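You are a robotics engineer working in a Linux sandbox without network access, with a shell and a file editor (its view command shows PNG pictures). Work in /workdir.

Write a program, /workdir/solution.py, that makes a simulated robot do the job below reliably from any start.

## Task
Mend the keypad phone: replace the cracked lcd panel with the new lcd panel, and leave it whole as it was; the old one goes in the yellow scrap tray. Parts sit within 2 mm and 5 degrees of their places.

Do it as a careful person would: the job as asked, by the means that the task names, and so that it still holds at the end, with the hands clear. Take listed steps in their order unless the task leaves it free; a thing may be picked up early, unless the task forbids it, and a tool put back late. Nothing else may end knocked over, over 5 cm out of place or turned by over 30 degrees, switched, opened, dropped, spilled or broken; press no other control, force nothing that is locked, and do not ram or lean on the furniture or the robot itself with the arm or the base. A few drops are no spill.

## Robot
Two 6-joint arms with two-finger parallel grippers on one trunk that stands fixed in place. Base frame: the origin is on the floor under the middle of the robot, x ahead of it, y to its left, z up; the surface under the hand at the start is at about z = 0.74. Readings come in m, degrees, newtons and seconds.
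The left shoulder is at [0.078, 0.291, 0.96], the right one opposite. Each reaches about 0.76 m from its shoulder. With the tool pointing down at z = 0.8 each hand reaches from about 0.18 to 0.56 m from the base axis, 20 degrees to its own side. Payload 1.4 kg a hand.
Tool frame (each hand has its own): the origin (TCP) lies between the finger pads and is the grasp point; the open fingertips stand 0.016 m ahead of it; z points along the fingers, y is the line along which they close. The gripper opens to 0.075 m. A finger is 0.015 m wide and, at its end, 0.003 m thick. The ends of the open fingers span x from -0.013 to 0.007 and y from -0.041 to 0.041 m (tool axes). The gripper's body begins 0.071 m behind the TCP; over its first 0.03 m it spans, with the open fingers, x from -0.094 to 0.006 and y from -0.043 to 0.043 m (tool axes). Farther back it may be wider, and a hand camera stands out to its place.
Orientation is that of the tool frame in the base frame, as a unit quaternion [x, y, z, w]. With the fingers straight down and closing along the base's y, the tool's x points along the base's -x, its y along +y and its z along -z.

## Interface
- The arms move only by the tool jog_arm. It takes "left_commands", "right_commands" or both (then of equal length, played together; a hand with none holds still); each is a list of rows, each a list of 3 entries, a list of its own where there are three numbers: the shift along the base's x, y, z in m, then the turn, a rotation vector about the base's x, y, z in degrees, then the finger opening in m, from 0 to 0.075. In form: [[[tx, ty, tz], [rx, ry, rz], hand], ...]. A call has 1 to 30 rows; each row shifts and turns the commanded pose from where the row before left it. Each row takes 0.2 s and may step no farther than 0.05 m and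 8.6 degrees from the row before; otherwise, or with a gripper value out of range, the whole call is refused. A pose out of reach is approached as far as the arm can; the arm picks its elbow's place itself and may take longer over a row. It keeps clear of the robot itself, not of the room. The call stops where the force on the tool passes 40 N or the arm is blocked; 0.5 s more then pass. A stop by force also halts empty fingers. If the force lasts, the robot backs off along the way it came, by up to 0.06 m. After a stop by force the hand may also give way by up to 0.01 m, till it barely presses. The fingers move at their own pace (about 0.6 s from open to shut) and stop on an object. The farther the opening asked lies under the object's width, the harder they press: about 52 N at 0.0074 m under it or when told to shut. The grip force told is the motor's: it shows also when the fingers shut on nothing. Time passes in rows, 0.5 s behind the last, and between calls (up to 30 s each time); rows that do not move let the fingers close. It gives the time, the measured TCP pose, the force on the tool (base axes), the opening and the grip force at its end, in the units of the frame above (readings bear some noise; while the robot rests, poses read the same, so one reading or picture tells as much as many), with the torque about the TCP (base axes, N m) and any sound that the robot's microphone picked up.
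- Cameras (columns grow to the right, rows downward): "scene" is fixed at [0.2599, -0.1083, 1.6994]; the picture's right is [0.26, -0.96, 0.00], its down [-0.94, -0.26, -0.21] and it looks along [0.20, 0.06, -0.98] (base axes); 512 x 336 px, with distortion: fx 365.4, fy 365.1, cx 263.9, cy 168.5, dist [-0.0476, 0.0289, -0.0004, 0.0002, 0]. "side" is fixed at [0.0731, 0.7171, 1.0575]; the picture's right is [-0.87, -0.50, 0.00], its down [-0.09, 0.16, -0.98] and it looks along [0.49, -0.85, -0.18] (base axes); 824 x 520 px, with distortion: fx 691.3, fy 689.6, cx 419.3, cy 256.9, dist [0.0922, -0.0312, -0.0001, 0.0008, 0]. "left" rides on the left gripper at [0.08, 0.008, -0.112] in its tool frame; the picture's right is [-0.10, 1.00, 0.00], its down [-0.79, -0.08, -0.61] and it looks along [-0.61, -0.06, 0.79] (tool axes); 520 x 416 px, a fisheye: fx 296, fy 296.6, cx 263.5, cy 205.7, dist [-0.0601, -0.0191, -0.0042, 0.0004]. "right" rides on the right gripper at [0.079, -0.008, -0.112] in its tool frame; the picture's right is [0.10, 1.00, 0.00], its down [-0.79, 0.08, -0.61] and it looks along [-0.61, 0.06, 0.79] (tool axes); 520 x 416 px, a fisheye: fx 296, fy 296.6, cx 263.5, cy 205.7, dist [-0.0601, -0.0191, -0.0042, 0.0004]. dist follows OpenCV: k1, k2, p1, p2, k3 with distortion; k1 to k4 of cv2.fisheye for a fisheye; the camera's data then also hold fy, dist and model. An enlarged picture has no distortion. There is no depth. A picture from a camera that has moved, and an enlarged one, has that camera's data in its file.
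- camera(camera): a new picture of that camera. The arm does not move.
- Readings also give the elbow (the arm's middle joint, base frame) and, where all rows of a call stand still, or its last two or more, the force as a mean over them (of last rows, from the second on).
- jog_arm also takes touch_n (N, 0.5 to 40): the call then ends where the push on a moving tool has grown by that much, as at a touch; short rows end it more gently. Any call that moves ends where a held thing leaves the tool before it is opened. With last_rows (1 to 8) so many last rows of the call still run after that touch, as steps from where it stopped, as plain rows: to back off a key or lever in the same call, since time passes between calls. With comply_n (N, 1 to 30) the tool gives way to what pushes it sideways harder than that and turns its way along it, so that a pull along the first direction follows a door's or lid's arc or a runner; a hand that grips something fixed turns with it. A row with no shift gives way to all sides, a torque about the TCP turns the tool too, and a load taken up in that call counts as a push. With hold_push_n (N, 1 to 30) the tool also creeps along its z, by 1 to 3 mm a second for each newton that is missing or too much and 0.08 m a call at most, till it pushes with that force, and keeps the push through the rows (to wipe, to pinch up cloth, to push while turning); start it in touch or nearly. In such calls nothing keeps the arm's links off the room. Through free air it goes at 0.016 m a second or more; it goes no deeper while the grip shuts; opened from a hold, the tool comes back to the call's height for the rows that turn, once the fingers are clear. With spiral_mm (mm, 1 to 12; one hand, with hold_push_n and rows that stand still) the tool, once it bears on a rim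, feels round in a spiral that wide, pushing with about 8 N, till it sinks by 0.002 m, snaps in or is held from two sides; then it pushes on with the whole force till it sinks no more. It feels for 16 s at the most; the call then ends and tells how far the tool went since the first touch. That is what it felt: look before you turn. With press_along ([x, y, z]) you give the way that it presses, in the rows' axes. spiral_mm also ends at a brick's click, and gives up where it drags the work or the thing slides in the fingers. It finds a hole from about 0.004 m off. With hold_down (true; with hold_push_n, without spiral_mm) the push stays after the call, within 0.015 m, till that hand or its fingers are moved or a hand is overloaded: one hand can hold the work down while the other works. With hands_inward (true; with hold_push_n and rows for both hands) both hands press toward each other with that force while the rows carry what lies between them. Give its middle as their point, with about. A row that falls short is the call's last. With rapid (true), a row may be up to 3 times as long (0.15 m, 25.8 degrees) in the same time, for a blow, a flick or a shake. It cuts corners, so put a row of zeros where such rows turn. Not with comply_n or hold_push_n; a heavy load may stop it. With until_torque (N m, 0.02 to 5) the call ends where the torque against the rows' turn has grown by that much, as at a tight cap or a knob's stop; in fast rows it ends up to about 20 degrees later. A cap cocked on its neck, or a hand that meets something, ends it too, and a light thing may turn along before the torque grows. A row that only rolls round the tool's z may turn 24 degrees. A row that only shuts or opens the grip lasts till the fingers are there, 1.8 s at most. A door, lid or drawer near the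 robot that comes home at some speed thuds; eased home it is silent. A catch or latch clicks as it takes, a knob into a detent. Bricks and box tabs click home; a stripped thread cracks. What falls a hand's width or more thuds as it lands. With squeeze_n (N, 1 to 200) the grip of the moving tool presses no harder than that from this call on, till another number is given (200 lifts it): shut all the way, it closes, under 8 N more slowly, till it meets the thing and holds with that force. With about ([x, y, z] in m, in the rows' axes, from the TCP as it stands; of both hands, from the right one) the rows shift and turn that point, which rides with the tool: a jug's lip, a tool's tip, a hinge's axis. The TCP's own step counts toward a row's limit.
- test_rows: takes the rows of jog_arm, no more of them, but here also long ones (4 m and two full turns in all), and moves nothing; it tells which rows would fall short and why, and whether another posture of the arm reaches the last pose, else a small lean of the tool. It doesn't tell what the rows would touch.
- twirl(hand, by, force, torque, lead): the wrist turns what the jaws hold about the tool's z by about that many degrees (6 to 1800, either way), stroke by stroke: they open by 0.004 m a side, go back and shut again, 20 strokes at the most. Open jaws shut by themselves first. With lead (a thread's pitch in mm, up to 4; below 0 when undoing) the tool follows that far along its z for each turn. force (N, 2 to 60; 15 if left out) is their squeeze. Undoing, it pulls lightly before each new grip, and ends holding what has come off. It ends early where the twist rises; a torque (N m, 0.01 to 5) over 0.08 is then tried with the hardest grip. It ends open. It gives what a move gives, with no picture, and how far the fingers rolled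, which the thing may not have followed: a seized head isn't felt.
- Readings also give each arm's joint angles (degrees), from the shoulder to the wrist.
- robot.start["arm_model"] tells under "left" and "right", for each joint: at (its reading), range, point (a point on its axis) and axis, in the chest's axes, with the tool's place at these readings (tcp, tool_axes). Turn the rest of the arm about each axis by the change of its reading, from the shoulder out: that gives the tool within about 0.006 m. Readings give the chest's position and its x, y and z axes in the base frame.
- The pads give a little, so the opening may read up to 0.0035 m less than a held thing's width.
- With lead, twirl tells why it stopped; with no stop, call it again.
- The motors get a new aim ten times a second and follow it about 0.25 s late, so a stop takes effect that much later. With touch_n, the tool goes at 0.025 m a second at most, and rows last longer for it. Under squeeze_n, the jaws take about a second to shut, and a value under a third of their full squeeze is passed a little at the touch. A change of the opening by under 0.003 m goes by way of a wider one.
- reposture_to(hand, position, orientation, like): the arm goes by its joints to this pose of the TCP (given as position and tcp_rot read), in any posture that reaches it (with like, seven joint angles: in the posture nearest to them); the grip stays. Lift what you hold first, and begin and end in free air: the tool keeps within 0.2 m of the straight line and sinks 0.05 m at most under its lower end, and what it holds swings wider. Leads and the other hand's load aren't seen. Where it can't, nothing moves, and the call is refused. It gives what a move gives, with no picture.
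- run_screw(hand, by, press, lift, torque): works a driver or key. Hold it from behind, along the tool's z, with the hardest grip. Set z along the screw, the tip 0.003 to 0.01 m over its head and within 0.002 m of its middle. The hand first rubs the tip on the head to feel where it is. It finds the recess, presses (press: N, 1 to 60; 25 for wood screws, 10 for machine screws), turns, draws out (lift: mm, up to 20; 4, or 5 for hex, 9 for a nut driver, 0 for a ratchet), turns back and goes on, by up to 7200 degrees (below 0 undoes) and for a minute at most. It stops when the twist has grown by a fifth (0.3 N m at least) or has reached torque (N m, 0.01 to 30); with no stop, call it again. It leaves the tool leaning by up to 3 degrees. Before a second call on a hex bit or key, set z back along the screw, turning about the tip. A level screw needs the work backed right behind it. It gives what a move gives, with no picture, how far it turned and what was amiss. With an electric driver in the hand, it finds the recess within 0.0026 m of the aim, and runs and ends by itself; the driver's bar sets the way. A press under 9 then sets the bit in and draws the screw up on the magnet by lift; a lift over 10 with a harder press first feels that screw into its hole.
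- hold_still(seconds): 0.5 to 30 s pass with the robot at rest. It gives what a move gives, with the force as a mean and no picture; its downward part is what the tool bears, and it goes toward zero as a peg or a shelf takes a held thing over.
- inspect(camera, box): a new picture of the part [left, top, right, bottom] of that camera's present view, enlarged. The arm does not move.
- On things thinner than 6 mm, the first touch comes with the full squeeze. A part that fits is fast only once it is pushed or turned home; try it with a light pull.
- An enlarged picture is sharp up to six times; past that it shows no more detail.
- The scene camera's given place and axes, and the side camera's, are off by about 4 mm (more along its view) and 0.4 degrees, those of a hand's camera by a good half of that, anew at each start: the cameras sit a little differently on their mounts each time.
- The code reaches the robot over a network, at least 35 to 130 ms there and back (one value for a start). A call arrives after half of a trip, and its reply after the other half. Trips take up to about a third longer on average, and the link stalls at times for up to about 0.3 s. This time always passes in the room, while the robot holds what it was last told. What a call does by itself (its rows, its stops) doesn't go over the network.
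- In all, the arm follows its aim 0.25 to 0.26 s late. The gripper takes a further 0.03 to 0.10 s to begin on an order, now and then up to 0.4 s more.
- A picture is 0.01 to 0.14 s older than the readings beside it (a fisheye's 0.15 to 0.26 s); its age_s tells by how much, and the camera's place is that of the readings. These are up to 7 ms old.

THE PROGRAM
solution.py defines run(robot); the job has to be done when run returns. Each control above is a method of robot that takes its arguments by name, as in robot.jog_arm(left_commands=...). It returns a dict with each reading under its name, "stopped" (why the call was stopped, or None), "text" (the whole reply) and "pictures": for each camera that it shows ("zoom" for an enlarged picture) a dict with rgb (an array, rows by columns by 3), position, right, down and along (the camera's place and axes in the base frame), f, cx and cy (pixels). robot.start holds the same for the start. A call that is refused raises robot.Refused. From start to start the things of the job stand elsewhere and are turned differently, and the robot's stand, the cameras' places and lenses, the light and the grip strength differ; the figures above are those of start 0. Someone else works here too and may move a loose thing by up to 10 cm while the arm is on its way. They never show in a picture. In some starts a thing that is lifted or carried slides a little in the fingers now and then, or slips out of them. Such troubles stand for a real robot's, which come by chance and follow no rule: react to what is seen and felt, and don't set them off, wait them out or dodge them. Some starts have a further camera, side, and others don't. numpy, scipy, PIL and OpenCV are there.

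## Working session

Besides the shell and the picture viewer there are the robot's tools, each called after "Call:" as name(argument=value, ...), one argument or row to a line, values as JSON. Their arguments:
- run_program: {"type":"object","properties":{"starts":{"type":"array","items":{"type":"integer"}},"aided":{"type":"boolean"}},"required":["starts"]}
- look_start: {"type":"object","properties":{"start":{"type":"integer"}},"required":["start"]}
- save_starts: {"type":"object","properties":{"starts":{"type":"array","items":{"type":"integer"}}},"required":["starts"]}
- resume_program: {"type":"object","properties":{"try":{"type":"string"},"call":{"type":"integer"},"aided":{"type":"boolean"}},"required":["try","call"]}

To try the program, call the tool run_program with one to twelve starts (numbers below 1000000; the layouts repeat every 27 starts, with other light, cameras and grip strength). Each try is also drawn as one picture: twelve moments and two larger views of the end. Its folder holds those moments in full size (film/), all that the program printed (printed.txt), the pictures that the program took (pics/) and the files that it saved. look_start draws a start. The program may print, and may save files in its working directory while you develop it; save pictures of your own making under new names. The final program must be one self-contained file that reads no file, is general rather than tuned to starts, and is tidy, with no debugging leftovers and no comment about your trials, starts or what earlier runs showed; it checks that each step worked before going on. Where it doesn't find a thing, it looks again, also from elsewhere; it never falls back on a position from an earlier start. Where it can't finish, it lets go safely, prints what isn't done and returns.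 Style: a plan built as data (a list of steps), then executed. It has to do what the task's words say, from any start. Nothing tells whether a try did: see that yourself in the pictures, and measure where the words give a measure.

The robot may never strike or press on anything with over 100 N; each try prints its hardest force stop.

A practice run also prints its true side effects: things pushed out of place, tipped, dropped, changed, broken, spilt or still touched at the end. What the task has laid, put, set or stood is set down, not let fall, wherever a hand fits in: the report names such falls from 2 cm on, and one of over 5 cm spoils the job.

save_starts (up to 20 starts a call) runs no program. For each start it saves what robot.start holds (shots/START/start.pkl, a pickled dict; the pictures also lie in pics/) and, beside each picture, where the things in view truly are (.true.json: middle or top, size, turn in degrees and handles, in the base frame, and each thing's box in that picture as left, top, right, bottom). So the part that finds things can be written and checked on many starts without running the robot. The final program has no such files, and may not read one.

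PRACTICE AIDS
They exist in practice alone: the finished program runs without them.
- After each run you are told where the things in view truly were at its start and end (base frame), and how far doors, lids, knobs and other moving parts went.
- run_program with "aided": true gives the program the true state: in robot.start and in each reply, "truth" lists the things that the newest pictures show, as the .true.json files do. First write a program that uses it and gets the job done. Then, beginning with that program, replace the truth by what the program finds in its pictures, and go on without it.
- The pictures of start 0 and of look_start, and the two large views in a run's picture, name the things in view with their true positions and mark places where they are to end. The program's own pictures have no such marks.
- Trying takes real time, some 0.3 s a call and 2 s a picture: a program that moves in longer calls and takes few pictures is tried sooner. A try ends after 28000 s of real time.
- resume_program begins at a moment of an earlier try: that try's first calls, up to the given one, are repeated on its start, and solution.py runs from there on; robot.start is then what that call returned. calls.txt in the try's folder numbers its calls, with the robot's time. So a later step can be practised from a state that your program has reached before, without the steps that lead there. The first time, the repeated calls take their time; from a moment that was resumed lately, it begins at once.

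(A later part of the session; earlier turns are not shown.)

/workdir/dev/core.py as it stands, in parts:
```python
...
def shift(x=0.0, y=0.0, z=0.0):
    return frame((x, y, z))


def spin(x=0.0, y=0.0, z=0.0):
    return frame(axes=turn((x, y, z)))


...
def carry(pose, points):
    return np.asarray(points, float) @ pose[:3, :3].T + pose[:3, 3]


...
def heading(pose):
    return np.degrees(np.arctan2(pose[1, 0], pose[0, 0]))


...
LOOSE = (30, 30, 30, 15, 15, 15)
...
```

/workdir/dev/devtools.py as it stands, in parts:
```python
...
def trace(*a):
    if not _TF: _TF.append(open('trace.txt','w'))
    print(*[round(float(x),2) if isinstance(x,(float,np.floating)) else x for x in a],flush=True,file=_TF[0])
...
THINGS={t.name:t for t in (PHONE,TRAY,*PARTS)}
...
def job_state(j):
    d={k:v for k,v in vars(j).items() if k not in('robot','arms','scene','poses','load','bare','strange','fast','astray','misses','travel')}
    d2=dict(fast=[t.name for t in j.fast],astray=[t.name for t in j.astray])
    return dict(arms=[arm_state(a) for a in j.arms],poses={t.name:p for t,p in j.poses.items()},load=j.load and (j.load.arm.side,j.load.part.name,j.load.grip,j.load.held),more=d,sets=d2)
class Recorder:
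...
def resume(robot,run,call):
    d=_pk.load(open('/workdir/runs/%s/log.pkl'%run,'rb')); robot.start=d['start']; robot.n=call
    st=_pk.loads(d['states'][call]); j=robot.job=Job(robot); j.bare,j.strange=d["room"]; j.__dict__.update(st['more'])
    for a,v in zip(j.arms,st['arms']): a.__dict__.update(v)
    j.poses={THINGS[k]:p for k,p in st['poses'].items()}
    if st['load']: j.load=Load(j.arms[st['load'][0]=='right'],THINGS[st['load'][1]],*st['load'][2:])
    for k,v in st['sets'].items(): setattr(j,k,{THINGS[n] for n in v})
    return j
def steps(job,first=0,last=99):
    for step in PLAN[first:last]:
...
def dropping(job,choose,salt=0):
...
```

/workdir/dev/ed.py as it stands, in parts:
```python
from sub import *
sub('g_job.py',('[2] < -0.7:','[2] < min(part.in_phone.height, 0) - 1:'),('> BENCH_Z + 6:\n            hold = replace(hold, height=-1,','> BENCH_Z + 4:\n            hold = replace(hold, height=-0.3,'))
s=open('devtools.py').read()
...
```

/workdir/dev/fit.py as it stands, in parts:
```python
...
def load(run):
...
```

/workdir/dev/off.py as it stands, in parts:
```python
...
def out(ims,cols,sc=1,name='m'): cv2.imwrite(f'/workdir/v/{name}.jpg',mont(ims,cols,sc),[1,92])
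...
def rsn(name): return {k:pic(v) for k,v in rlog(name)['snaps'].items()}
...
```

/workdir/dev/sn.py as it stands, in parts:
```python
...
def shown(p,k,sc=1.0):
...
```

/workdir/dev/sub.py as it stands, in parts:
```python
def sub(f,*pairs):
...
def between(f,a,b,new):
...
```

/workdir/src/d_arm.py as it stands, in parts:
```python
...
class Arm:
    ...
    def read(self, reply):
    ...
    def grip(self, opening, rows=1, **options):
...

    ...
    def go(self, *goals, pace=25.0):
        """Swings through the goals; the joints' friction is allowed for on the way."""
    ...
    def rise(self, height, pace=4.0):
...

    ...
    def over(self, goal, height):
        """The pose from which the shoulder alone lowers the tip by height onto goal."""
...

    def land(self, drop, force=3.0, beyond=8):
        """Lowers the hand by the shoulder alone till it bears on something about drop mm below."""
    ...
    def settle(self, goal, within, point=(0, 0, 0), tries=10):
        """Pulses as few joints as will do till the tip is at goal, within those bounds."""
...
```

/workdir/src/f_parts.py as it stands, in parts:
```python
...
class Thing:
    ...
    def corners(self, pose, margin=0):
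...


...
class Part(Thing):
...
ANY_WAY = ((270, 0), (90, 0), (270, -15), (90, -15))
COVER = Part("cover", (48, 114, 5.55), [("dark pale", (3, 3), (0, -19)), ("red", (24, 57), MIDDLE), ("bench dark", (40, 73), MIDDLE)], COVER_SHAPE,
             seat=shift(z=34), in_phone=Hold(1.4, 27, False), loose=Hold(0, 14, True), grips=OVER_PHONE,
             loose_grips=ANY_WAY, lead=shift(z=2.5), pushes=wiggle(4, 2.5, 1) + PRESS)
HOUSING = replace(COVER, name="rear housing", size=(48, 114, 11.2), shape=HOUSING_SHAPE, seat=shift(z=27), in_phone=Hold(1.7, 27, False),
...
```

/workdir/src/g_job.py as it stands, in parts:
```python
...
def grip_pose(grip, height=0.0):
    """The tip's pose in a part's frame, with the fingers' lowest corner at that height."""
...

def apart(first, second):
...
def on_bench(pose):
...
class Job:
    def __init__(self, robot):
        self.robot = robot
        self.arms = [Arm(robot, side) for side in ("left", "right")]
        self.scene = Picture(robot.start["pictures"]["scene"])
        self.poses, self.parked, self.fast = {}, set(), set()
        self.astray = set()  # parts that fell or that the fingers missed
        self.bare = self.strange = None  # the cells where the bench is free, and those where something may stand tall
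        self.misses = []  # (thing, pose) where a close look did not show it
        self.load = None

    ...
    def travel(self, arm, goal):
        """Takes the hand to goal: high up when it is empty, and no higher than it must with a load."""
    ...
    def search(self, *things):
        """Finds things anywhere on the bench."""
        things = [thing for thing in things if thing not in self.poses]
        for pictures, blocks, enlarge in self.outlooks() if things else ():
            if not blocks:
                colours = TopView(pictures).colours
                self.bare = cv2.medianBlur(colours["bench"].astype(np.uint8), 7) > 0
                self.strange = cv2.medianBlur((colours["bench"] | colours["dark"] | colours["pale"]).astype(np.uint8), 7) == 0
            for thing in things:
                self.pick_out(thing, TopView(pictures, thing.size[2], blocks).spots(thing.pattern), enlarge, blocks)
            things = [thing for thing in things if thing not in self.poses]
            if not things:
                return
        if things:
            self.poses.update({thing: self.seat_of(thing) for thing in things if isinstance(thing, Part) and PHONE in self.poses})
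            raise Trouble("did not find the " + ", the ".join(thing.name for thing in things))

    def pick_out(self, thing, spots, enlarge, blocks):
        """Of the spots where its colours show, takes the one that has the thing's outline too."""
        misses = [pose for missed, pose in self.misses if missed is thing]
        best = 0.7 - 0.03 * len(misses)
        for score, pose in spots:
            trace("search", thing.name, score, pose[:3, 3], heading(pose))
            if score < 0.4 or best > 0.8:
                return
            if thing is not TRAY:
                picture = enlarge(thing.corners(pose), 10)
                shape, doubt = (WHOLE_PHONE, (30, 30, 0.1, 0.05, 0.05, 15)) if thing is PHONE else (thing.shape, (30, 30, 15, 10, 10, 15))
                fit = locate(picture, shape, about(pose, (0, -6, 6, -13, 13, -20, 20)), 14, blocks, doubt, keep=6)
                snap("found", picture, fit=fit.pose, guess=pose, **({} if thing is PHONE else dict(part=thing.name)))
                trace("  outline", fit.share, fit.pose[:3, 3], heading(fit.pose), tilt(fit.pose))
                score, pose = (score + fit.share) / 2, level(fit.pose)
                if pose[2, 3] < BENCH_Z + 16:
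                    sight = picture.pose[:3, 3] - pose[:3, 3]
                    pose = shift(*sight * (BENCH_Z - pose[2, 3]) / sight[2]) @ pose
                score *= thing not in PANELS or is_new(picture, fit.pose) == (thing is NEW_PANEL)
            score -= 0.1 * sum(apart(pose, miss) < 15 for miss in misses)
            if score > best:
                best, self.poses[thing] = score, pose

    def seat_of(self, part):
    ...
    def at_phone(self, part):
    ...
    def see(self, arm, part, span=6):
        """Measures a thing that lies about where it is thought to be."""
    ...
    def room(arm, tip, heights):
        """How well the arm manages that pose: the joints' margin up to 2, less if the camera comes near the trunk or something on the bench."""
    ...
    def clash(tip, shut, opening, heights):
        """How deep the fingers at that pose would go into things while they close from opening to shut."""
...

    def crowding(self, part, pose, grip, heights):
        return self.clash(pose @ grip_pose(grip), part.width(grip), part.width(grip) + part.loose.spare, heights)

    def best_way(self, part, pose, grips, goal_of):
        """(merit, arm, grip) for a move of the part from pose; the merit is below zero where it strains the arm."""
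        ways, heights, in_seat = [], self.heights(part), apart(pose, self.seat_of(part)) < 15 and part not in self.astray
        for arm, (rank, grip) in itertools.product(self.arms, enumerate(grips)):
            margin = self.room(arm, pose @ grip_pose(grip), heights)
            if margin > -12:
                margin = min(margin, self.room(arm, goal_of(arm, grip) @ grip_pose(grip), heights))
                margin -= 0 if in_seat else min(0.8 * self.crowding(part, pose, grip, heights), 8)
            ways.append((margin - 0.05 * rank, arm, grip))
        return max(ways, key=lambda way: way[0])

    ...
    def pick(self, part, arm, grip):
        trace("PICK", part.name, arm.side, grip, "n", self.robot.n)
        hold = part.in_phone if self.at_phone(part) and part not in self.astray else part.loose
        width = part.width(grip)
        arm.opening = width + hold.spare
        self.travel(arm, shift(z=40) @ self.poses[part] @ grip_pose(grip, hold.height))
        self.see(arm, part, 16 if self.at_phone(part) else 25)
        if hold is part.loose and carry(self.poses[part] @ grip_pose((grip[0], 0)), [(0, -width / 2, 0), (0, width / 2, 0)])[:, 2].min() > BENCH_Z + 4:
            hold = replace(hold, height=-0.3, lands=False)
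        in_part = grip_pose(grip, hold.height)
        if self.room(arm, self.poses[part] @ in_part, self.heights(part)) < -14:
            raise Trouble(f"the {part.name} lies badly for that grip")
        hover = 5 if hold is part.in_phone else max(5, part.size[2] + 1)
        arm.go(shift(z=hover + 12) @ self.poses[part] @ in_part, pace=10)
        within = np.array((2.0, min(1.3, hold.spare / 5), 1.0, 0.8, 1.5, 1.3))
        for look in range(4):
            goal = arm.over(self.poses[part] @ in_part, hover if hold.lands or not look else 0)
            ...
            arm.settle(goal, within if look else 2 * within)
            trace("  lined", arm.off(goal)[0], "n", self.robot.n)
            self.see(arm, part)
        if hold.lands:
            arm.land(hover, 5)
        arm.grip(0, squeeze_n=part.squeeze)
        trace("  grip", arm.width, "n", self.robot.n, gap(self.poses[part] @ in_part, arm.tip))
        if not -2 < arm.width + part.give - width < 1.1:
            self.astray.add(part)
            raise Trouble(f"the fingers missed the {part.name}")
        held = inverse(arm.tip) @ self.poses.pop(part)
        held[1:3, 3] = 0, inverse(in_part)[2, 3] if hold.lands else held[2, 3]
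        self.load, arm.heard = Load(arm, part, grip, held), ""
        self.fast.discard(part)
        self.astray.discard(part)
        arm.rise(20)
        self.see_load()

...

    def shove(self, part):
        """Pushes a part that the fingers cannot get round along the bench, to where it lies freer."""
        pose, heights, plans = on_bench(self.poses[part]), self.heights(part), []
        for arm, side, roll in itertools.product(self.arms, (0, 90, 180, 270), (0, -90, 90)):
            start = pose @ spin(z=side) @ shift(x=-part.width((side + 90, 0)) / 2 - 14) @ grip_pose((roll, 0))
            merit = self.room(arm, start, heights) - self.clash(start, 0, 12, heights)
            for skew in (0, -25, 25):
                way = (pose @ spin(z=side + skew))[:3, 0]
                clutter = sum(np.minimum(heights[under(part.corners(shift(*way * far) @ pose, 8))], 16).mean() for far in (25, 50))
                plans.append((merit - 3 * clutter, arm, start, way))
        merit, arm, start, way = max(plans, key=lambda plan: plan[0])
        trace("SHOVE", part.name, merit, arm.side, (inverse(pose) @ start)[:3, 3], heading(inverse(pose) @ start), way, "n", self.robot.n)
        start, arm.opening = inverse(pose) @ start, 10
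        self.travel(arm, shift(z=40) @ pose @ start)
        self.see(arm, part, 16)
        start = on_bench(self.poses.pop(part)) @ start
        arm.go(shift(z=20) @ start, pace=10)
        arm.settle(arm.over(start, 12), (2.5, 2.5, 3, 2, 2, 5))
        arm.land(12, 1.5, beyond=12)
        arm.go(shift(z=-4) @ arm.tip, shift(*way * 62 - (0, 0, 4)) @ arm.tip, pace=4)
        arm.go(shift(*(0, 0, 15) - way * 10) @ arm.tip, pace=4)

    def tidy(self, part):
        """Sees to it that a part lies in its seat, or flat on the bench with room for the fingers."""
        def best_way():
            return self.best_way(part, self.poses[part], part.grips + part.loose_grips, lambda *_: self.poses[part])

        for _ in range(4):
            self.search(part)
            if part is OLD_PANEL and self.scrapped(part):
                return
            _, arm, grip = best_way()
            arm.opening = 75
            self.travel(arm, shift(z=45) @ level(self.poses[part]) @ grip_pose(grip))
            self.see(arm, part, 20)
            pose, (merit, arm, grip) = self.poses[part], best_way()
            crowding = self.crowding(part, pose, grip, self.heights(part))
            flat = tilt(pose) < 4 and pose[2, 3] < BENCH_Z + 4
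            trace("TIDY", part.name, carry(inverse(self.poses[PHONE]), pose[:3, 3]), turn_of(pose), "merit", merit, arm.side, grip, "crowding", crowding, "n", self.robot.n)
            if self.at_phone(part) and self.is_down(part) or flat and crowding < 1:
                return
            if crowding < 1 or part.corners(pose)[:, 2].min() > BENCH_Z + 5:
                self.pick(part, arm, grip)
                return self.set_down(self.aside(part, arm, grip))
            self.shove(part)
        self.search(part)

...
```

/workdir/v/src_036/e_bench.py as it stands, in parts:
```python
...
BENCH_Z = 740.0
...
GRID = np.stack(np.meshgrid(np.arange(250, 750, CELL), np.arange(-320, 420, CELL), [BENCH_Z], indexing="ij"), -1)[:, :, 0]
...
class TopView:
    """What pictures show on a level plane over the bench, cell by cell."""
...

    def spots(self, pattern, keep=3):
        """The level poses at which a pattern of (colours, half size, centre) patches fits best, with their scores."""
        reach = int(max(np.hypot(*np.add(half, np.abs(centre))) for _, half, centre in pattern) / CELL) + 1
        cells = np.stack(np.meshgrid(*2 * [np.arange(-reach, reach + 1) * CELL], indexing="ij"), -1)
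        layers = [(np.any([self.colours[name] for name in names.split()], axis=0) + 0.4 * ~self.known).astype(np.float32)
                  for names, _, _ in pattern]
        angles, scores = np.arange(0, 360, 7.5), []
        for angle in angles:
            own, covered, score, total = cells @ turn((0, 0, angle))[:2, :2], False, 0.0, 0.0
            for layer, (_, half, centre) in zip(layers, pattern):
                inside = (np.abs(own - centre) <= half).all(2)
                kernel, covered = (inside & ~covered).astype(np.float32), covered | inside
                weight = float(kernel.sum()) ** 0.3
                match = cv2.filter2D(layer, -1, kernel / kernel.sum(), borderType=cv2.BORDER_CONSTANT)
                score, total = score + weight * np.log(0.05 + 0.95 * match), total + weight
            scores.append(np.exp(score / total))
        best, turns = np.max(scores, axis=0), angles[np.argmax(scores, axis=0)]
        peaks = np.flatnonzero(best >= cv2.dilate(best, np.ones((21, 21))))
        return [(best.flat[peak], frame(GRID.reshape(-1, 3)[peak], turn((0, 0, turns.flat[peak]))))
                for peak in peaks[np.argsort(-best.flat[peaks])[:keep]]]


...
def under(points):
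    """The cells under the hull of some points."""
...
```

Call:
run_program(
  starts=[2],
)

```text
start 2: the program ran to its end; ended at 443 s after 291 calls; force stops 0; side effects: none; picture: runs/040_start2/film.png
truly, at the start (base frame, m): new lcd panel middle [0.456, -0.069, 0.742], turned -82.0 degrees; front housing middle [0.53, 0.142, 0.768], turned -90.0 degrees; rear housing middle [0.53, 0.142, 0.772], turned -90.0 degrees; red back cover middle [0.53, 0.142, 0.777], turned -90.0 degrees; scrap tray top [0.584, -0.059, 0.744], turned -77.0 degrees; purple cell middle [0.455, -0.183, 0.772], turned 98.0 degrees; purple cell middle [0.455, -0.233, 0.772], turned 145.0 degrees; purple cell middle [0.505, -0.183, 0.772], turned -90.0 degrees; purple cell middle [0.455, -0.283, 0.772], turned -168.0 degrees; purple cell middle [0.505, -0.233, 0.772], turned -43.0 degrees; purple cell middle [0.505, -0.283, 0.772], turned 4.0 degrees; purple cell middle [0.455, -0.333, 0.772], turned -121.0 degrees; yellow scrap tray middle [0.584, -0.059, 0.752], turned -77.0 degrees; purple cell middle [0.505, -0.333, 0.772], turned 51.0 degrees; blue control board middle [0.59, -0.258, 0.755], turned -92.0 degrees
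truly, at the end (base frame, m): new lcd panel middle [0.456, -0.069, 0.742], turned -82.0 degrees; green main board middle [0.382, 0.17, 0.741], turned -94.0 degrees; tiny loudspeaker middle [0.38, 0.132, 0.743], turned -94.0 degrees; camera module middle [0.381, 0.15, 0.744], turned -94.0 degrees; white flat battery middle [0.463, 0.066, 0.748], turned -86.0 degrees; front housing middle [0.53, 0.142, 0.768], turned -90.0 degrees; rear housing middle [0.464, 0.047, 0.745], turned -86.0 degrees; red back cover middle [0.455, 0.171, 0.743], turned -91.0 degrees; cracked lcd panel middle [0.579, -0.065, 0.746], turned -156.0 degrees; scrap tray top [0.584, -0.059, 0.744], turned -77.0 degrees; purple cell middle [0.455, -0.333, 0.772], turned -121.0 degrees; purple cell middle [0.455, -0.283, 0.772], turned -168.0 degrees; power bank base middle [0.515, -0.453, 0.794], turned -90.0 degrees; purple cell middle [0.505, -0.333, 0.772], turned 51.0 degrees; purple cell middle [0.455, -0.233, 0.772], turned 145.0 degrees; purple cell middle [0.505, -0.283, 0.772], turned 4.0 degrees
take off the cover: dropped on purpose
take off the rear housing: dropped on purpose
take out the board: dropped on purpose
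put the cracked panel in the scrap tray: dropped on purpose
```

```bash
cd /workdir; cat > dev/rec.sh <<'X'
#!/bin/bash
for d in "$@"; do for r in /workdir/runs/${d}*; do echo "## $(basename $r)"; grep -a "TROUBLE\|GAVE\|CRASH\|DROPPED\|TIDY\|SHOVE\|  wide\|LOOSE" $r/trace.txt | grep -av "on purpose" | sed 's/  */ /g; s/\[ /[/g; s/\(\.[0-9]\)[0-9]\([] ]\)/\1\2/g; s/TROUBLE .* the \(.* arm was\|fingers missed\)/TROUBLE \1/' | cut -c1-150; done; done
X
chmod +x dev/rec.sh; dev/rec.sh 040; grep -a -A1 "^search" runs/040_start2/trace.txt | grep -av "^--" | cut -c1-100; cd dev; python3 sn.py 040_start2 found
```

```text
## 040_start2
DROPPED cover 0.4 [-92.9 40.2 19.9] n 31
TIDY cover [-75.5 33.1 -1.2] [0.1 0.2 -0.5] merit 2.0 left (270, 0) crowding 0 n 40
DROPPED rear housing 0.5 [-76.5 32.0 36.8] n 55
TIDY rear housing [-50.8 22.5 7.3] [0.5 -5.5 -0.0] merit -6.0 left (270, 0) crowding 17.2 n 66
SHOVE rear housing -13.7 left [0.0 71.0 0.0] -90.0 [-0.4 -0.9 0.0] n 66
TIDY rear housing [-56.7 -20.7 6.0] [0.3 -2.4 0.2] merit -6.0 left (270, 0) crowding 17.0 n 82
SHOVE rear housing -6.0 left [0.0 71.0 0.0] -90.0 [-0.4 -0.9 0.0] n 82
TIDY rear housing [-62.9 -63.8 2.1] [3.3 0.9 3.1] merit -0.6 left (270, 14) crowding 3.1 n 96
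SHOVE rear housing -1.5 left [0.0 71.0 0.0] -90.0 [-0.3 -0.9 0.0] n 96
TIDY rear housing [-65.7 -92.6 0.0] [0.4 0.3 4.3] merit -2.7 left (90, 0) crowding 5.6 n 110
SHOVE rear housing -3.2 left [0.0 71.0 0.0] -90.0 [-0.3 -0.9 0.0] n 110
DROPPED board 0.2 [-37.4 3.0 46.6] n 135
TIDY board [-3.9 1.0 30.5] [1.4 -7.3 -0.2] merit 2.0 left (270, 0, -2) crowding 0 n 144
DROPPED cracked panel 0.3 [-74.3 -91.8 34.9] n 184
TIDY cracked panel [-45.6 -63.7 11.6] [-1.5 6.3 -14.3] merit 1.6 left (270, -15) crowding 0 n 205
search phone 0.95 [534.00 140.00 740.00] 0.0
  outline 0.96 [533.70 138.41 740.08] 0.04 0.06
search phone 0.79 [534.00 104.00 740.00] 180.0
search scrap tray 0.93 [588.00 -64.00 740.00] 15.0
search scrap tray 0.42 [ 312.00 -268.00  740.00] -90.0
search new panel 0.93 [460.00 -72.00 740.00] 7.5
  outline 0.9 [459.24 -73.85 742.31] 8.59 2.44
search new panel 0.53 [ 312.00 -260.00  740.00] 45.0
  sync right 0.9 158 [ 1.67  4.15  1.03  0.28 -2.52  2.30]
search cover 0.93 [458.00 172.00 740.00] 0.0
  outline 0.89 [458.50 171.19 739.67] -0.45 0.68
search cover 0.76 [458.00 134.00 740.00] 180.0
  see cover 0.91 97 moved [-0.27  0.48 -1.25  0.16  0.26 -0.13] at [458.15 171.55 738.75] tilt 0.31 
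search rear housing 0.61 [484.00 162.00 740.00] 0.0
  outline 0.89 [483.24 159.25 746.15] -0.25 5.74
search rear housing 0.58 [540.00 144.00 740.00] 0.0
  outline 0.65 [534.49 140.98 758.24] -0.63 2.46
search rear housing 0.57 [496.00  92.00 740.00] -150.0
  outline 0.37 [490.17  96.40 764.79] -175.32 11.22
search rear housing 0.66 [476.00 116.00 740.00] 0.0
  outline 0.89 [476.73 115.97 745.04] -0.11 2.87
search rear housing 0.63 [502.00  70.00 740.00] -112.5
  outline 0.41 [502.18  65.60 766.14] -90.17 1.36
search rear housing 0.58 [540.00 144.00 740.00] 0.0
  outline 0.64 [533.90 140.35 759.88] -0.72 2.7
search rear housing 0.81 [470.00  74.00 740.00] 0.0
  outline 0.91 [470.88  75.16 739.04] 3.08 3.63
search rear housing 0.6 [466.00 112.00 740.00] -172.5
  see rear housing 0.92 172 moved [ 0.22 -0.33  2.10  3.31  1.08  0.04] at [470.86  74.58 742.10] ti
search rear housing 0.88 [468.00  42.00 740.00] 7.5
  outline 0.87 [467.86  43.08 738.07] 4.19 0.9
search rear housing 0.67 [462.00 -48.00 740.00] 172.5
  see rear housing 0.93 157 moved [0.69 3.05 0.01 0.48 0.31 0.16] at [468.08  45.71 740.01] tilt 0.5
search rear housing 0.87 [468.00  42.00 740.00] 7.5
  outline 0.88 [468.65  43.44 736.38] 3.94 0.32
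search rear housing 0.68 [462.00 -48.00 740.00] 172.5
===== take out the board n 123
search board 0.86 [540.00 150.00 740.00] 0.0
  outline 0.98 [532.30 141.97 763.93] 0.14 7.36
search board 0.48 [ 310.00 -262.00  740.00] 45.0
  sync left 0.92 167 [-0.94 -2.10  0.19  0.07  0.08 -0.30]
search cracked panel 0.84 [462.00 -72.00 740.00] 15.0
  outline 0.95 [459.55 -73.75 741.92] 8.8 5.69
search cracked panel 0.61 [704.00 -12.00 740.00] -60.0
  outline 0.48 [723.02 -26.14 726.56] -83.43 19.5
search cracked panel 0.61 [ 686.00 -226.00  740.00] -97.5
  outline 0.36 [ 649.63 -220.79  801.94] -88.43 5.26
search cracked panel 0.86 [458.00 -72.00 740.00] -7.5
  outline 0.86 [463.85 -73.41 739.42] 9.39 3.18
search cracked panel 0.66 [ 470.00 -188.00  740.00] -90.0
  outline 0.57 [ 448.10 -101.34  785.25] -84.17 18.75
search cracked panel 0.62 [478.00   4.00 740.00] -82.5
  outline 0.49 [478.65   0.82 738.06] -88.72 6.16
search cracked panel 0.82 [466.00 -72.00 740.00] 22.5
  outline 0.86 [471.57 -82.66 733.11] 7.01 1.66
search cracked panel 0.68 [472.00   0.00 740.00] -97.5
  outline 0.64 [453.42  24.32 764.77] -89.45 7.7
search cracked panel 0.62 [512.00  70.00 740.00] 22.5
  outline 0.79 [490.96  73.95 750.66] -15.21 10.97
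search scrap tray 0.91 [588.00 -64.00 740.00] 15.0
search scrap tray 0.42 [ 312.00 -268.00  740.00] -90.0
search cracked panel 0.92 [586.00 -68.00 740.00] -67.5
  outline 1.0 [583.99 -69.31 742.67] -66.11 0.25
search cracked panel 0.83 [464.00 -72.00 740.00] 22.5
===== end n 291
```

View /workdir/v/m.jpg

```text
read_image /workdir/v/m.jpg failed: ret.returncode=1, ret.stderr=b'convert: the picture is 1560x4160 pixels; each side may be at most 4096\n'
```

```bash
cd /workdir/dev; python3 - <<'X'
from sn import *
S=rsn('040_start2'); ks=[k for k in S if k[3:]=='see' and 60<int(k[:3])<150 or 185<int(k[:3])<212 and k[3:] in('see','found')]; print(ks)
ks=[k for k in ks if int(k[:3]) in (66,82,96,110,144)]+ks[-5:]
out([shown(S[k],k) for k in ks],5,0.62)
X
```

```text
['066see', '068see', '082see', '084see', '096see', '098see', '110see', '113see', '125see', '129see', '144see', '146see', '191found', '192found', '193found', '196found', '197found', '198found', '201found', '202found', '203found', '205see', '207see', '211see']
```

View /workdir/v/m.jpg

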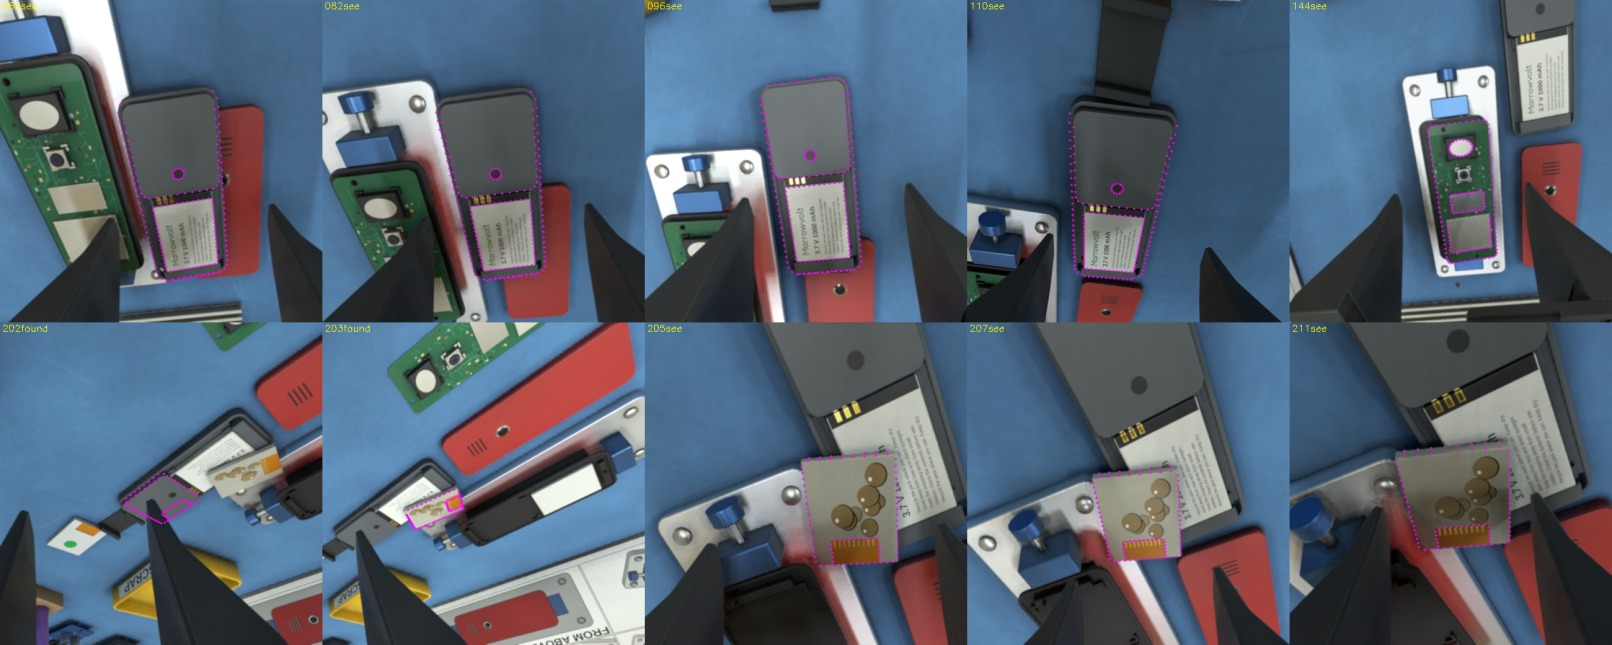

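```bash
cd /workdir; python3 - <<'X'
import sys; sys.path.insert(0,'dev')
from sub import *
sub('e_bench.py',
('''    def spots(self, pattern, keep=3):
        """The level poses at which a pattern of (colours, half size, centre) patches fits best, with their scores."""''',
'''    def spots(self, pattern, near=None, keep=3):
        """The level poses, anywhere or near a pose, at which a pattern of (colours, half size, centre) patches fits best, with their scores."""'''),
('''        peaks = np.flatnonzero(best >= cv2.dilate(best, np.ones((21, 21))))
''','''        if near is not None:
            best = best * (np.linalg.norm(GRID[..., :2] - near[:2, 3], axis=2) < 120)
        peaks = np.flatnonzero(best >= cv2.dilate(best, np.ones((21, 21))))
'''))
sub('f_parts.py',
('''             loose_grips=ANY_WAY, lead=shift(z=2.5)''','''             loose_grips=ANY_WAY + OFF_CENTRE, lead=shift(z=2.5)'''),
('''COVER = Part(''','''OFF_CENTRE = ((270, 0, 28), (270, 0, -28), (90, 0, 28), (90, 0, -28))
COVER = Part('''))
sub('g_job.py',
('''        self.astray = set()  # parts that fell or that the fingers missed''','''        self.astray = {}  # the parts that fell or that the fingers missed, and about where'''),
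('''                self.pick_out(thing, TopView(pictures, thing.size[2], blocks).spots(thing.pattern), enlarge, blocks)
''','''                view = TopView(pictures, thing.size[2], blocks)
                own = [patch for patch in thing.pattern if patch[1][0] <= thing.size[0] / 2]
                spots = view.spots(own, self.astray[thing]) if thing in self.astray else []
                self.pick_out(thing, spots + view.spots(thing.pattern), enlarge, blocks)
'''),
('''            trace("search", thing.name, score, pose[:3, 3], heading(pose))
            if score < 0.4 or best > 0.8:
                return
''','''            if score < 0.4 or best > 0.82:
                continue
            trace("search", thing.name, score, pose[:3, 3], heading(pose))
'''),
('''    def crowding(self, part, pose, grip, heights):
        return self.clash(pose @ grip_pose(grip), part.width(grip), part.width(grip) + part.loose.spare, heights)
''','''    def hold(self, part):
        """How to come to a part where it lies now."""
        if part in self.astray:
            return replace(part.loose, spare=7)
        return part.in_phone if self.at_phone(part) else part.loose

    def crowding(self, part, pose, grip, heights, spare):
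        return self.clash(pose @ grip_pose(grip), part.width(grip), part.width(grip) + spare, heights)
'''),
('''        ways, heights, in_seat = [], self.heights(part), apart(pose, self.seat_of(part)) < 15 and part not in self.astray
''','''        ways, heights = [], self.heights(part)
        hold = self.hold(part) if part in self.astray else part.in_phone if apart(pose, self.seat_of(part)) < 15 else part.loose
'''),
('''0 if in_seat else min(0.8 * self.crowding(part, pose, grip, heights), 8)''','''0 if hold is part.in_phone else min(0.8 * self.crowding(part, pose, grip, heights, hold.spare), 8)'''),
('''        hold = part.in_phone if self.at_phone(part) and part not in self.astray else part.loose
        width = part.width(grip)
''','''        hold, width = self.hold(part), part.width(grip)
'''),
('''        if hold is part.loose and carry(self.poses[part] @ grip_pose((grip[0], 0)), [(0, -width / 2, 0), (0, width / 2, 0)])[:, 2].min() > BENCH_Z + 4:
''','''        edges = carry(self.poses[part] @ grip_pose((grip[0], 0, *grip[2:])), [(0, -width / 2, 0), (0, width / 2, 0)])
        if hold is not part.in_phone and edges[:, 2].min() > BENCH_Z + 4:
'''),
('''            self.astray.add(part)
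            raise''','''            self.astray[part] = self.poses[part]
            raise'''),
('''        self.astray.discard(part)
        arm.rise(20)''','''        self.astray.pop(part, None)
        arm.rise(20)'''),
('''            self.astray.add(part)
            arm.grip(0)''','''            self.astray[part] = self.load.pose
            arm.grip(0)'''),
('''                self.astray.discard(part)
''','''                self.astray.pop(part, None)
'''),
('''            crowding = self.crowding(part, pose, grip, self.heights(part))
''','''            crowding, later = (self.crowding(part, pose, grip, self.heights(part), hold.spare) for hold in (self.hold(part), part.loose))
'''),
('''flat and crowding < 1:''','''flat and later < 1 and grip in part.grips + ANY_WAY:'''),
('''min() > BENCH_Z + 5:''','''min() > BENCH_Z + 9:'''))
between('g_job.py','    def shove(self, part):','    def tidy(','''    def shove(self, part):
        """Pushes a part that the fingers cannot get round along the bench; a push off its middle makes it veer."""
        pose, heights, plans = on_bench(self.poses[part]), self.heights(part), []
        for side, veer in itertools.product((0, 90, 180, 270), (0, -1, 1)):
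            behind = spin(z=side) @ shift(-part.width((side + 90, 0)) / 2 - 13, -0.28 * veer * part.width((side, 0)))
            end = pose @ spin(z=side) @ shift(42, 12 * veer) @ spin(z=10 * veer - side)
            way = (pose @ spin(z=side + 10 * veer))[:3, 0]
            rammed = np.minimum(heights, 16)[under(part.corners(end, 3)) & ~under(part.corners(pose, 3))].mean()
            crowding = min(self.crowding(part, end, grip, heights, 7) for grip in part.loose_grips[:4])
            clutter = np.minimum(heights, 16)[under(part.corners(end, 10))].mean()
            for arm, roll in itertools.product(self.arms, (0, -90, 90)):
                start = behind @ grip_pose((roll, 0))
                merit = self.room(arm, pose @ start, heights) - self.clash(pose @ start, 0, 4, heights)
                plans.append((merit - 3 * rammed - 0.5 * min(crowding, 8) - 2 * clutter, arm, start, way, end))
        merit, arm, start, way, self.astray[part] = max(plans, key=lambda plan: plan[0])
        trace("SHOVE", part.name, merit, arm.side, start[:3, 3], heading(start), way, "n", self.robot.n)
        arm.opening = 30
        self.travel(arm, shift(z=40) @ pose @ start)
        self.see(arm, part, 16)
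        start, arm.opening = on_bench(self.poses.pop(part)) @ start, 2
        arm.go(shift(z=20) @ start, pace=10)
        arm.settle(arm.over(start, 12), (2, 2, 3, 2, 2, 5))
        arm.land(12, 1.5, beyond=12)
        arm.go(shift(z=-4) @ arm.tip, shift(*way * 60 - (0, 0, 4)) @ arm.tip, pace=4)
        arm.go(shift(*(0, 0, 15) - way * 10) @ arm.tip, pace=4)

''')
X
python3 - <<'X'
s=open('/workdir/dev/devtools.py').read()
s=s.replace("d2=dict(fast=[t.name for t in j.fast],astray=[t.name for t in j.astray])","d2=dict(fast=[t.name for t in j.fast])")
s=s.replace("more=d,sets=d2)","more=d,sets=d2,astray={t.name:p for t,p in j.astray.items()},bare=None if j.bare is None else np.packbits([j.bare,j.strange]))")
s=s.replace("    for k,v in st['sets'].items(): setattr(j,k,{THINGS[n] for n in v})\n","    j.fast={THINGS[n] for n in st['sets']['fast']}; j.astray={THINGS[k]:p for k,p in st.get('astray',{}).items()}\n    if st.get('bare') is not None: j.bare,j.strange=np.unpackbits(st['bare'])[:2*j.bare.size].reshape(2,*j.bare.shape)>0\n")
open('/workdir/dev/devtools.py','w').write(s)
X
cat > dev/e16.py <<'X'
def main(robot):
    job=robot.job=Job(robot); dropping(job,lambda part,n,rng: rng.uniform(0.1,0.7) if n==1 else None)
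    steps(job,0,5)
X
./mk.sh dev/ehead.py dev/e16.py
```

```text
(no output)
```

Call:
run_program(
  starts=[2],
)

```text
start 2: the program ran to its end; ended at 528 s after 363 calls; force stops 0; side effects: none; picture: runs/041_start2/film.png
truly, at the start (base frame, m): new lcd panel middle [0.456, -0.069, 0.742], turned -82.0 degrees; front housing middle [0.53, 0.142, 0.768], turned -90.0 degrees; rear housing middle [0.53, 0.142, 0.772], turned -90.0 degrees; red back cover middle [0.53, 0.142, 0.777], turned -90.0 degrees; scrap tray top [0.584, -0.059, 0.744], turned -77.0 degrees; purple cell middle [0.455, -0.183, 0.772], turned 98.0 degrees; purple cell middle [0.455, -0.233, 0.772], turned 145.0 degrees; purple cell middle [0.505, -0.183, 0.772], turned -90.0 degrees; purple cell middle [0.455, -0.283, 0.772], turned -168.0 degrees; purple cell middle [0.505, -0.233, 0.772], turned -43.0 degrees; purple cell middle [0.505, -0.283, 0.772], turned 4.0 degrees; purple cell middle [0.455, -0.333, 0.772], turned -121.0 degrees; yellow scrap tray middle [0.584, -0.059, 0.752], turned -77.0 degrees; purple cell middle [0.505, -0.333, 0.772], turned 51.0 degrees; blue control board middle [0.59, -0.258, 0.755], turned -92.0 degrees
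truly, at the end (base frame, m): new lcd panel middle [0.456, -0.069, 0.742], turned -82.0 degrees; green main board middle [0.378, 0.064, 0.741], turned -107.0 degrees; tiny loudspeaker middle [0.475, 0.091, 0.742], turned -159.0 degrees; white flat battery middle [0.382, 0.214, 0.749], turned -90.0 degrees; front housing middle [0.53, 0.142, 0.768], turned -90.0 degrees; rear housing middle [0.382, 0.194, 0.745], turned -90.0 degrees; red back cover middle [0.444, 0.172, 0.743], turned -88.0 degrees; cracked lcd panel middle [0.579, -0.064, 0.746], turned -156.0 degrees; scrap tray top [0.584, -0.059, 0.744], turned -77.0 degrees; purple cell middle [0.455, -0.333, 0.772], turned -121.0 degrees; purple cell middle [0.455, -0.283, 0.772], turned -168.0 degrees; purple cell middle [0.505, -0.333, 0.772], turned 51.0 degrees; power bank base middle [0.515, -0.453, 0.794], turned -90.0 degrees; purple cell middle [0.455, -0.233, 0.772], turned 145.0 degrees; purple cell middle [0.505, -0.283, 0.772], turned 4.0 degrees; purple cell middle [0.455, -0.183, 0.772], turned 98.0 degrees
take off the cover: dropped on purpose
take off the rear housing: dropped on purpose
take off the rear housing: the fingers missed the rear housing
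take out the board: dropped on purpose
take out the board: the fingers missed the board
take out the board: the board is not where it was
take out the board: the board is not where it was
take out the board: the board is not where it was
put the cracked panel in the scrap tray: dropped on purpose
put the cracked panel in the scrap tray: the fingers missed the cracked panel
```

```bash
cd /workdir; dev/rec.sh 041
```

```text
## 041_start2
DROPPED cover 0.4 [-94.5 40.1 19.6] n 27
TIDY cover [-74.3 31.4 -1.3] [0.0 0.1 -0.2] merit 2.0 left (270, 0) crowding 0 n 36
DROPPED rear housing 0.5 [-80.3 30.4 34.3] n 49
TIDY rear housing [-56.9 21.5 5.8] [0.3 -1.5 0.1] merit 2.0 left (270, 0) crowding 0 n 58
TROUBLE fingers missed the rear housing n 106
TIDY rear housing [-78.6 19.7 4.1] [2.6 6.9 -1.4] merit 1.2 left (90, 0, 28) crowding 0.3 n 110
 wide 0.7 111 [455.2 157.0 744.8]
 wide 0.7 97 [456.0 158.2 744.2]
 wide 0.7 94 [456.3 158.6 744.1]
 wide 0.7 94 [455.7 158.7 744.4]
DROPPED board 0.2 [-27.4 -35.9 46.8] n 182
TIDY board [-0.1 0.2 28.3] [0.4 0.0 0.0] merit 2.0 left (270, 0, -2) crowding 0 n 191
TROUBLE fingers missed the board n 199
TIDY board [-6.0 -0.8 29.6] [2.3 0.6 6.6] merit 2.0 left (270, 0, -2) crowding 0 n 203
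 wide 0.6 97 [527.6 137.6 769.8]
 wide 0.6 96 [527.6 137.5 769.9]
TROUBLE take out the board the board is not where it was n 212
TIDY board [-6.0 -0.7 29.4] [2.4 0.4 6.6] merit 2.0 left (270, 0, -2) crowding 0 n 224
 wide 0.6 98 [527.6 137.5 769.9]
TROUBLE take out the board the board is not where it was n 230
 wide 0.4 59 [549.9 93.8 760.9]
TROUBLE take out the board the board is not where it was n 244
TIDY board [-6.1 -0.7 29.3] [2.5 0.0 6.6] merit 2.0 left (270, 0, -2) crowding 0 n 257
 wide 0.6 100 [527.7 137.6 769.8]
 wide 0.6 101 [527.7 137.5 769.9]
DROPPED cracked panel 0.3 [-67.9 -106.2 37.6] n 294
TIDY cracked panel [-57.9 -73.2 5.0] [8.1 -0.3 -10.1] merit 2.0 left (270, 5) crowding 0 n 303
TROUBLE fingers missed the cracked panel n 311
TIDY cracked panel [-73.9 -72.1 3.3] [1.9 -6.1 4.6] merit 1.7 left (90, 0) crowding 0 n 315
```

```bash
cd /workdir; sed -n '/TIDY rear housing/,/TROUBLE/p' runs/041_start2/trace.txt | head -16 | cut -c1-190; echo ...; sed -n '/DROPPED board/,/TIDY board \[-6/p' runs/041_start2/trace.txt | grep -av "^search\|outline" | cut -c1-190; echo ...; sed -n '/TIDY cracked/,/TROUBLE/p' runs/041_start2/trace.txt | head -10 | cut -c1-190; cd dev; python3 - <<'X'
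from sn import *
S=rsn('041_start2'); ks=[k for k in S if k[3:] in('see',)]; print(ks)
want=[58,None,110,191,None,203,303,None,315]
def last(a,b): return [k for k in ks if a<int(k[:3])<b][-1]
ks=['058see',last(58,106),'110see','191see',last(191,199),'203see','303see',last(303,311),'315see',last(110,160)]
out([shown(S[k],k) for k in ks],5,0.7)
X
```

```text
TIDY rear housing [-56.90  21.55   5.86] [ 0.31 -1.54  0.14] merit 2.0 left (270, 0) crowding 0 n 58
PICK rear housing left (270, 0) n 58
  see rear housing 0.92 164 moved [-0.25 -1.43  0.09  0.02 -0.01 -0.18] at [476.55 158.50 745.96] tilt 1.58 seat 
  lined [ 0.27 -0.43  7.25  1.19  0.98 -0.31] n 71
  see rear housing 0.86 144 moved [-0.26 -1.12 -0.54 -0.20 -0.23 -0.06] at [476.29 157.38 745.41] tilt 1.78 seat 
  lined [-0.63  5.44 18.26 -1.18  0.17  0.06] n 82
  see rear housing 0.85 142 moved [-0.69 -0.31 -0.89  0.07  0.12 -0.12] at [475.60 157.07 744.53] tilt 1.66 seat 
  lined [-0.54  6.27 18.86 -1.55  0.33  0.04] n 93
  see rear housing 0.87 145 moved [-0.07 -0.24 -0.13 -0.04  0.02  0.05] at [475.53 156.83 744.40] tilt 1.64 seat 
  lined [-0.51  6.67 19.33 -1.30  0.22  0.07] n 104
  see rear housing 0.86 144 moved [ 0.05 -0.01  0.18 -0.01  0.01 -0.01] at [475.58 156.81 744.58] tilt 1.63 seat 
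  grip 0.0 n 106 [-18.21   1.86 -13.82  -0.20   3.83  -1.03]
TROUBLE take off the rear housing the fingers missed the rear housing n 106
TIDY rear housing [-78.65  19.74   4.19] [ 2.62  6.99 -1.45] merit 1.23 left (90, 0, 28) crowding 0.34 n 110
PICK rear housing left (90, 0, 28) n 110
  see rear housing 0.82 103 moved [-1.06  0.04  1.42 -0.46 -1.69  0.00] at [453.99 158.14 745.61] tilt 5.72 seat 
...
DROPPED board 0.22 [-27.49 -35.96  46.85] n 182
TROUBLE take out the board dropped on purpose n 182
  sync left 0.97 157 [ 0.17 -1.05 -0.13  0.07  0.22 -0.11]
  see board 0.96 141 moved [  2.92   4.19 -12.69   0.49   0.04   0.55] at [533.61 138.71 768.36] tilt 0.49 seat [-0.11  0.28 -0.14  0.49  0.05  0.01]
TIDY board [-0.11  0.28 28.36] [0.49 0.05 0.06] merit 2.0 left (270, 0, -2) crowding 0 n 191
  home? [-0.10  0.28 -0.59 -0.12  0.27  0.34 -0.10  0.28 -0.62 -0.12  0.28  0.31]
direct 2.0 left (270, 0, -2)
PICK board left (270, 0, -2) n 191
  sync left 0.8 129 [ 0.01  0.77 -0.15 -0.14 -0.17  0.12]
  see board 0.95 140 moved [-0.13 -0.05  0.26 -0.34 -0.22 -0.05] at [533.49 138.66 768.62] tilt 0.23 seat [-0.24  0.23  0.12  0.15 -0.18 -0.03]
  lined [ 0.63  0.55  0.27  0.18  0.52 -0.20] n 196
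  sync left 0.95 133 [ 0.07  1.21 -0.02  0.08 -0.02  0.12]
  see board 0.84 115 moved [-0.09 -0.04  0.11  0.05 -0.05  0.04] at [533.40 138.62 768.72] tilt 0.3 seat [-0.32  0.19  0.22  0.20 -0.23  0.01]
   land 5 5 sank 6.21 ahead [ 0.07  3.03  0.22 -0.09  0.08 -0.07] lag 1.6 push 1.7 F [-5.40  1.70  5.80]
  grip 38.4 n 199 [ 0.34 -1.85  1.03 -0.27 -0.75  0.02]
TROUBLE take out the board the fingers missed the board n 199
  sync left 0.87 158 [ 0.25 -0.15 -0.08  0.07  0.02  0.01]
  see board 0.8 118 moved [-5.71 -1.06  0.91  2.09  0.84  6.62] at [527.69 137.56 769.63] tilt 2.39 seat [-6.03 -0.87  1.13  2.30  0.63  6.62]
TIDY board [-6.03 -0.86 29.63] [2.30 0.62 6.67] merit 2.0 left (270, 0, -2) crowding 0 n 203
...
TIDY cracked panel [-57.95 -73.28   5.05] [  8.11  -0.39 -10.15] merit 2.0 left (270, 5) crowding 0 n 303
PICK cracked panel left (270, 5) n 303
  see cracked panel 0.92 77 moved [-0.06  0.02 -1.17  0.27 -0.14  0.04] at [475.77  65.13 743.88] tilt 8.39 seat 
  lined [ 0.19  0.07 -0.20  0.46  0.52 -0.35] n 308
  see cracked panel 0.83 70 moved [-0.54 -0.24 -0.23 -0.06 -0.32 -0.19] at [475.23  64.88 743.65] tilt 8.39 seat 
   land 5 5 sank 1.24 ahead [ 0.00  3.45  0.11 -0.08  0.08 -0.01] lag 1.42 push 1.62 F [-5.00  2.80  7.50]
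  grip 0.0 n 311 [-6.52  4.36 -1.77  0.28  0.09  0.05]
TROUBLE put the cracked panel in the scrap tray the fingers missed the cracked panel n 311
TIDY cracked panel [-73.98 -72.14   3.37] [ 1.98 -6.18  4.66] merit 1.75 left (90, 0) crowding 0 n 315
PICK cracked panel left (90, 0) n 315
['015see', '019see', '022see', '036see', '038see', '042see', '045see', '058see', '060see', '072see', '083see', '094see', '105see', '110see', '112see', '116see', '128see', '140see', '143see', '166see', '170see', '173see', '176see', '191see', '193see', '197see', '203see', '205see', '209see', '212see', '224see', '226see', '230see', '244see', '257see', '259see', '263see', '268see', '282see', '289see', '303see', '305see', '309see', '315see', '317see', '321see', '324see', '339see', '342see', '344see', '350see']
```

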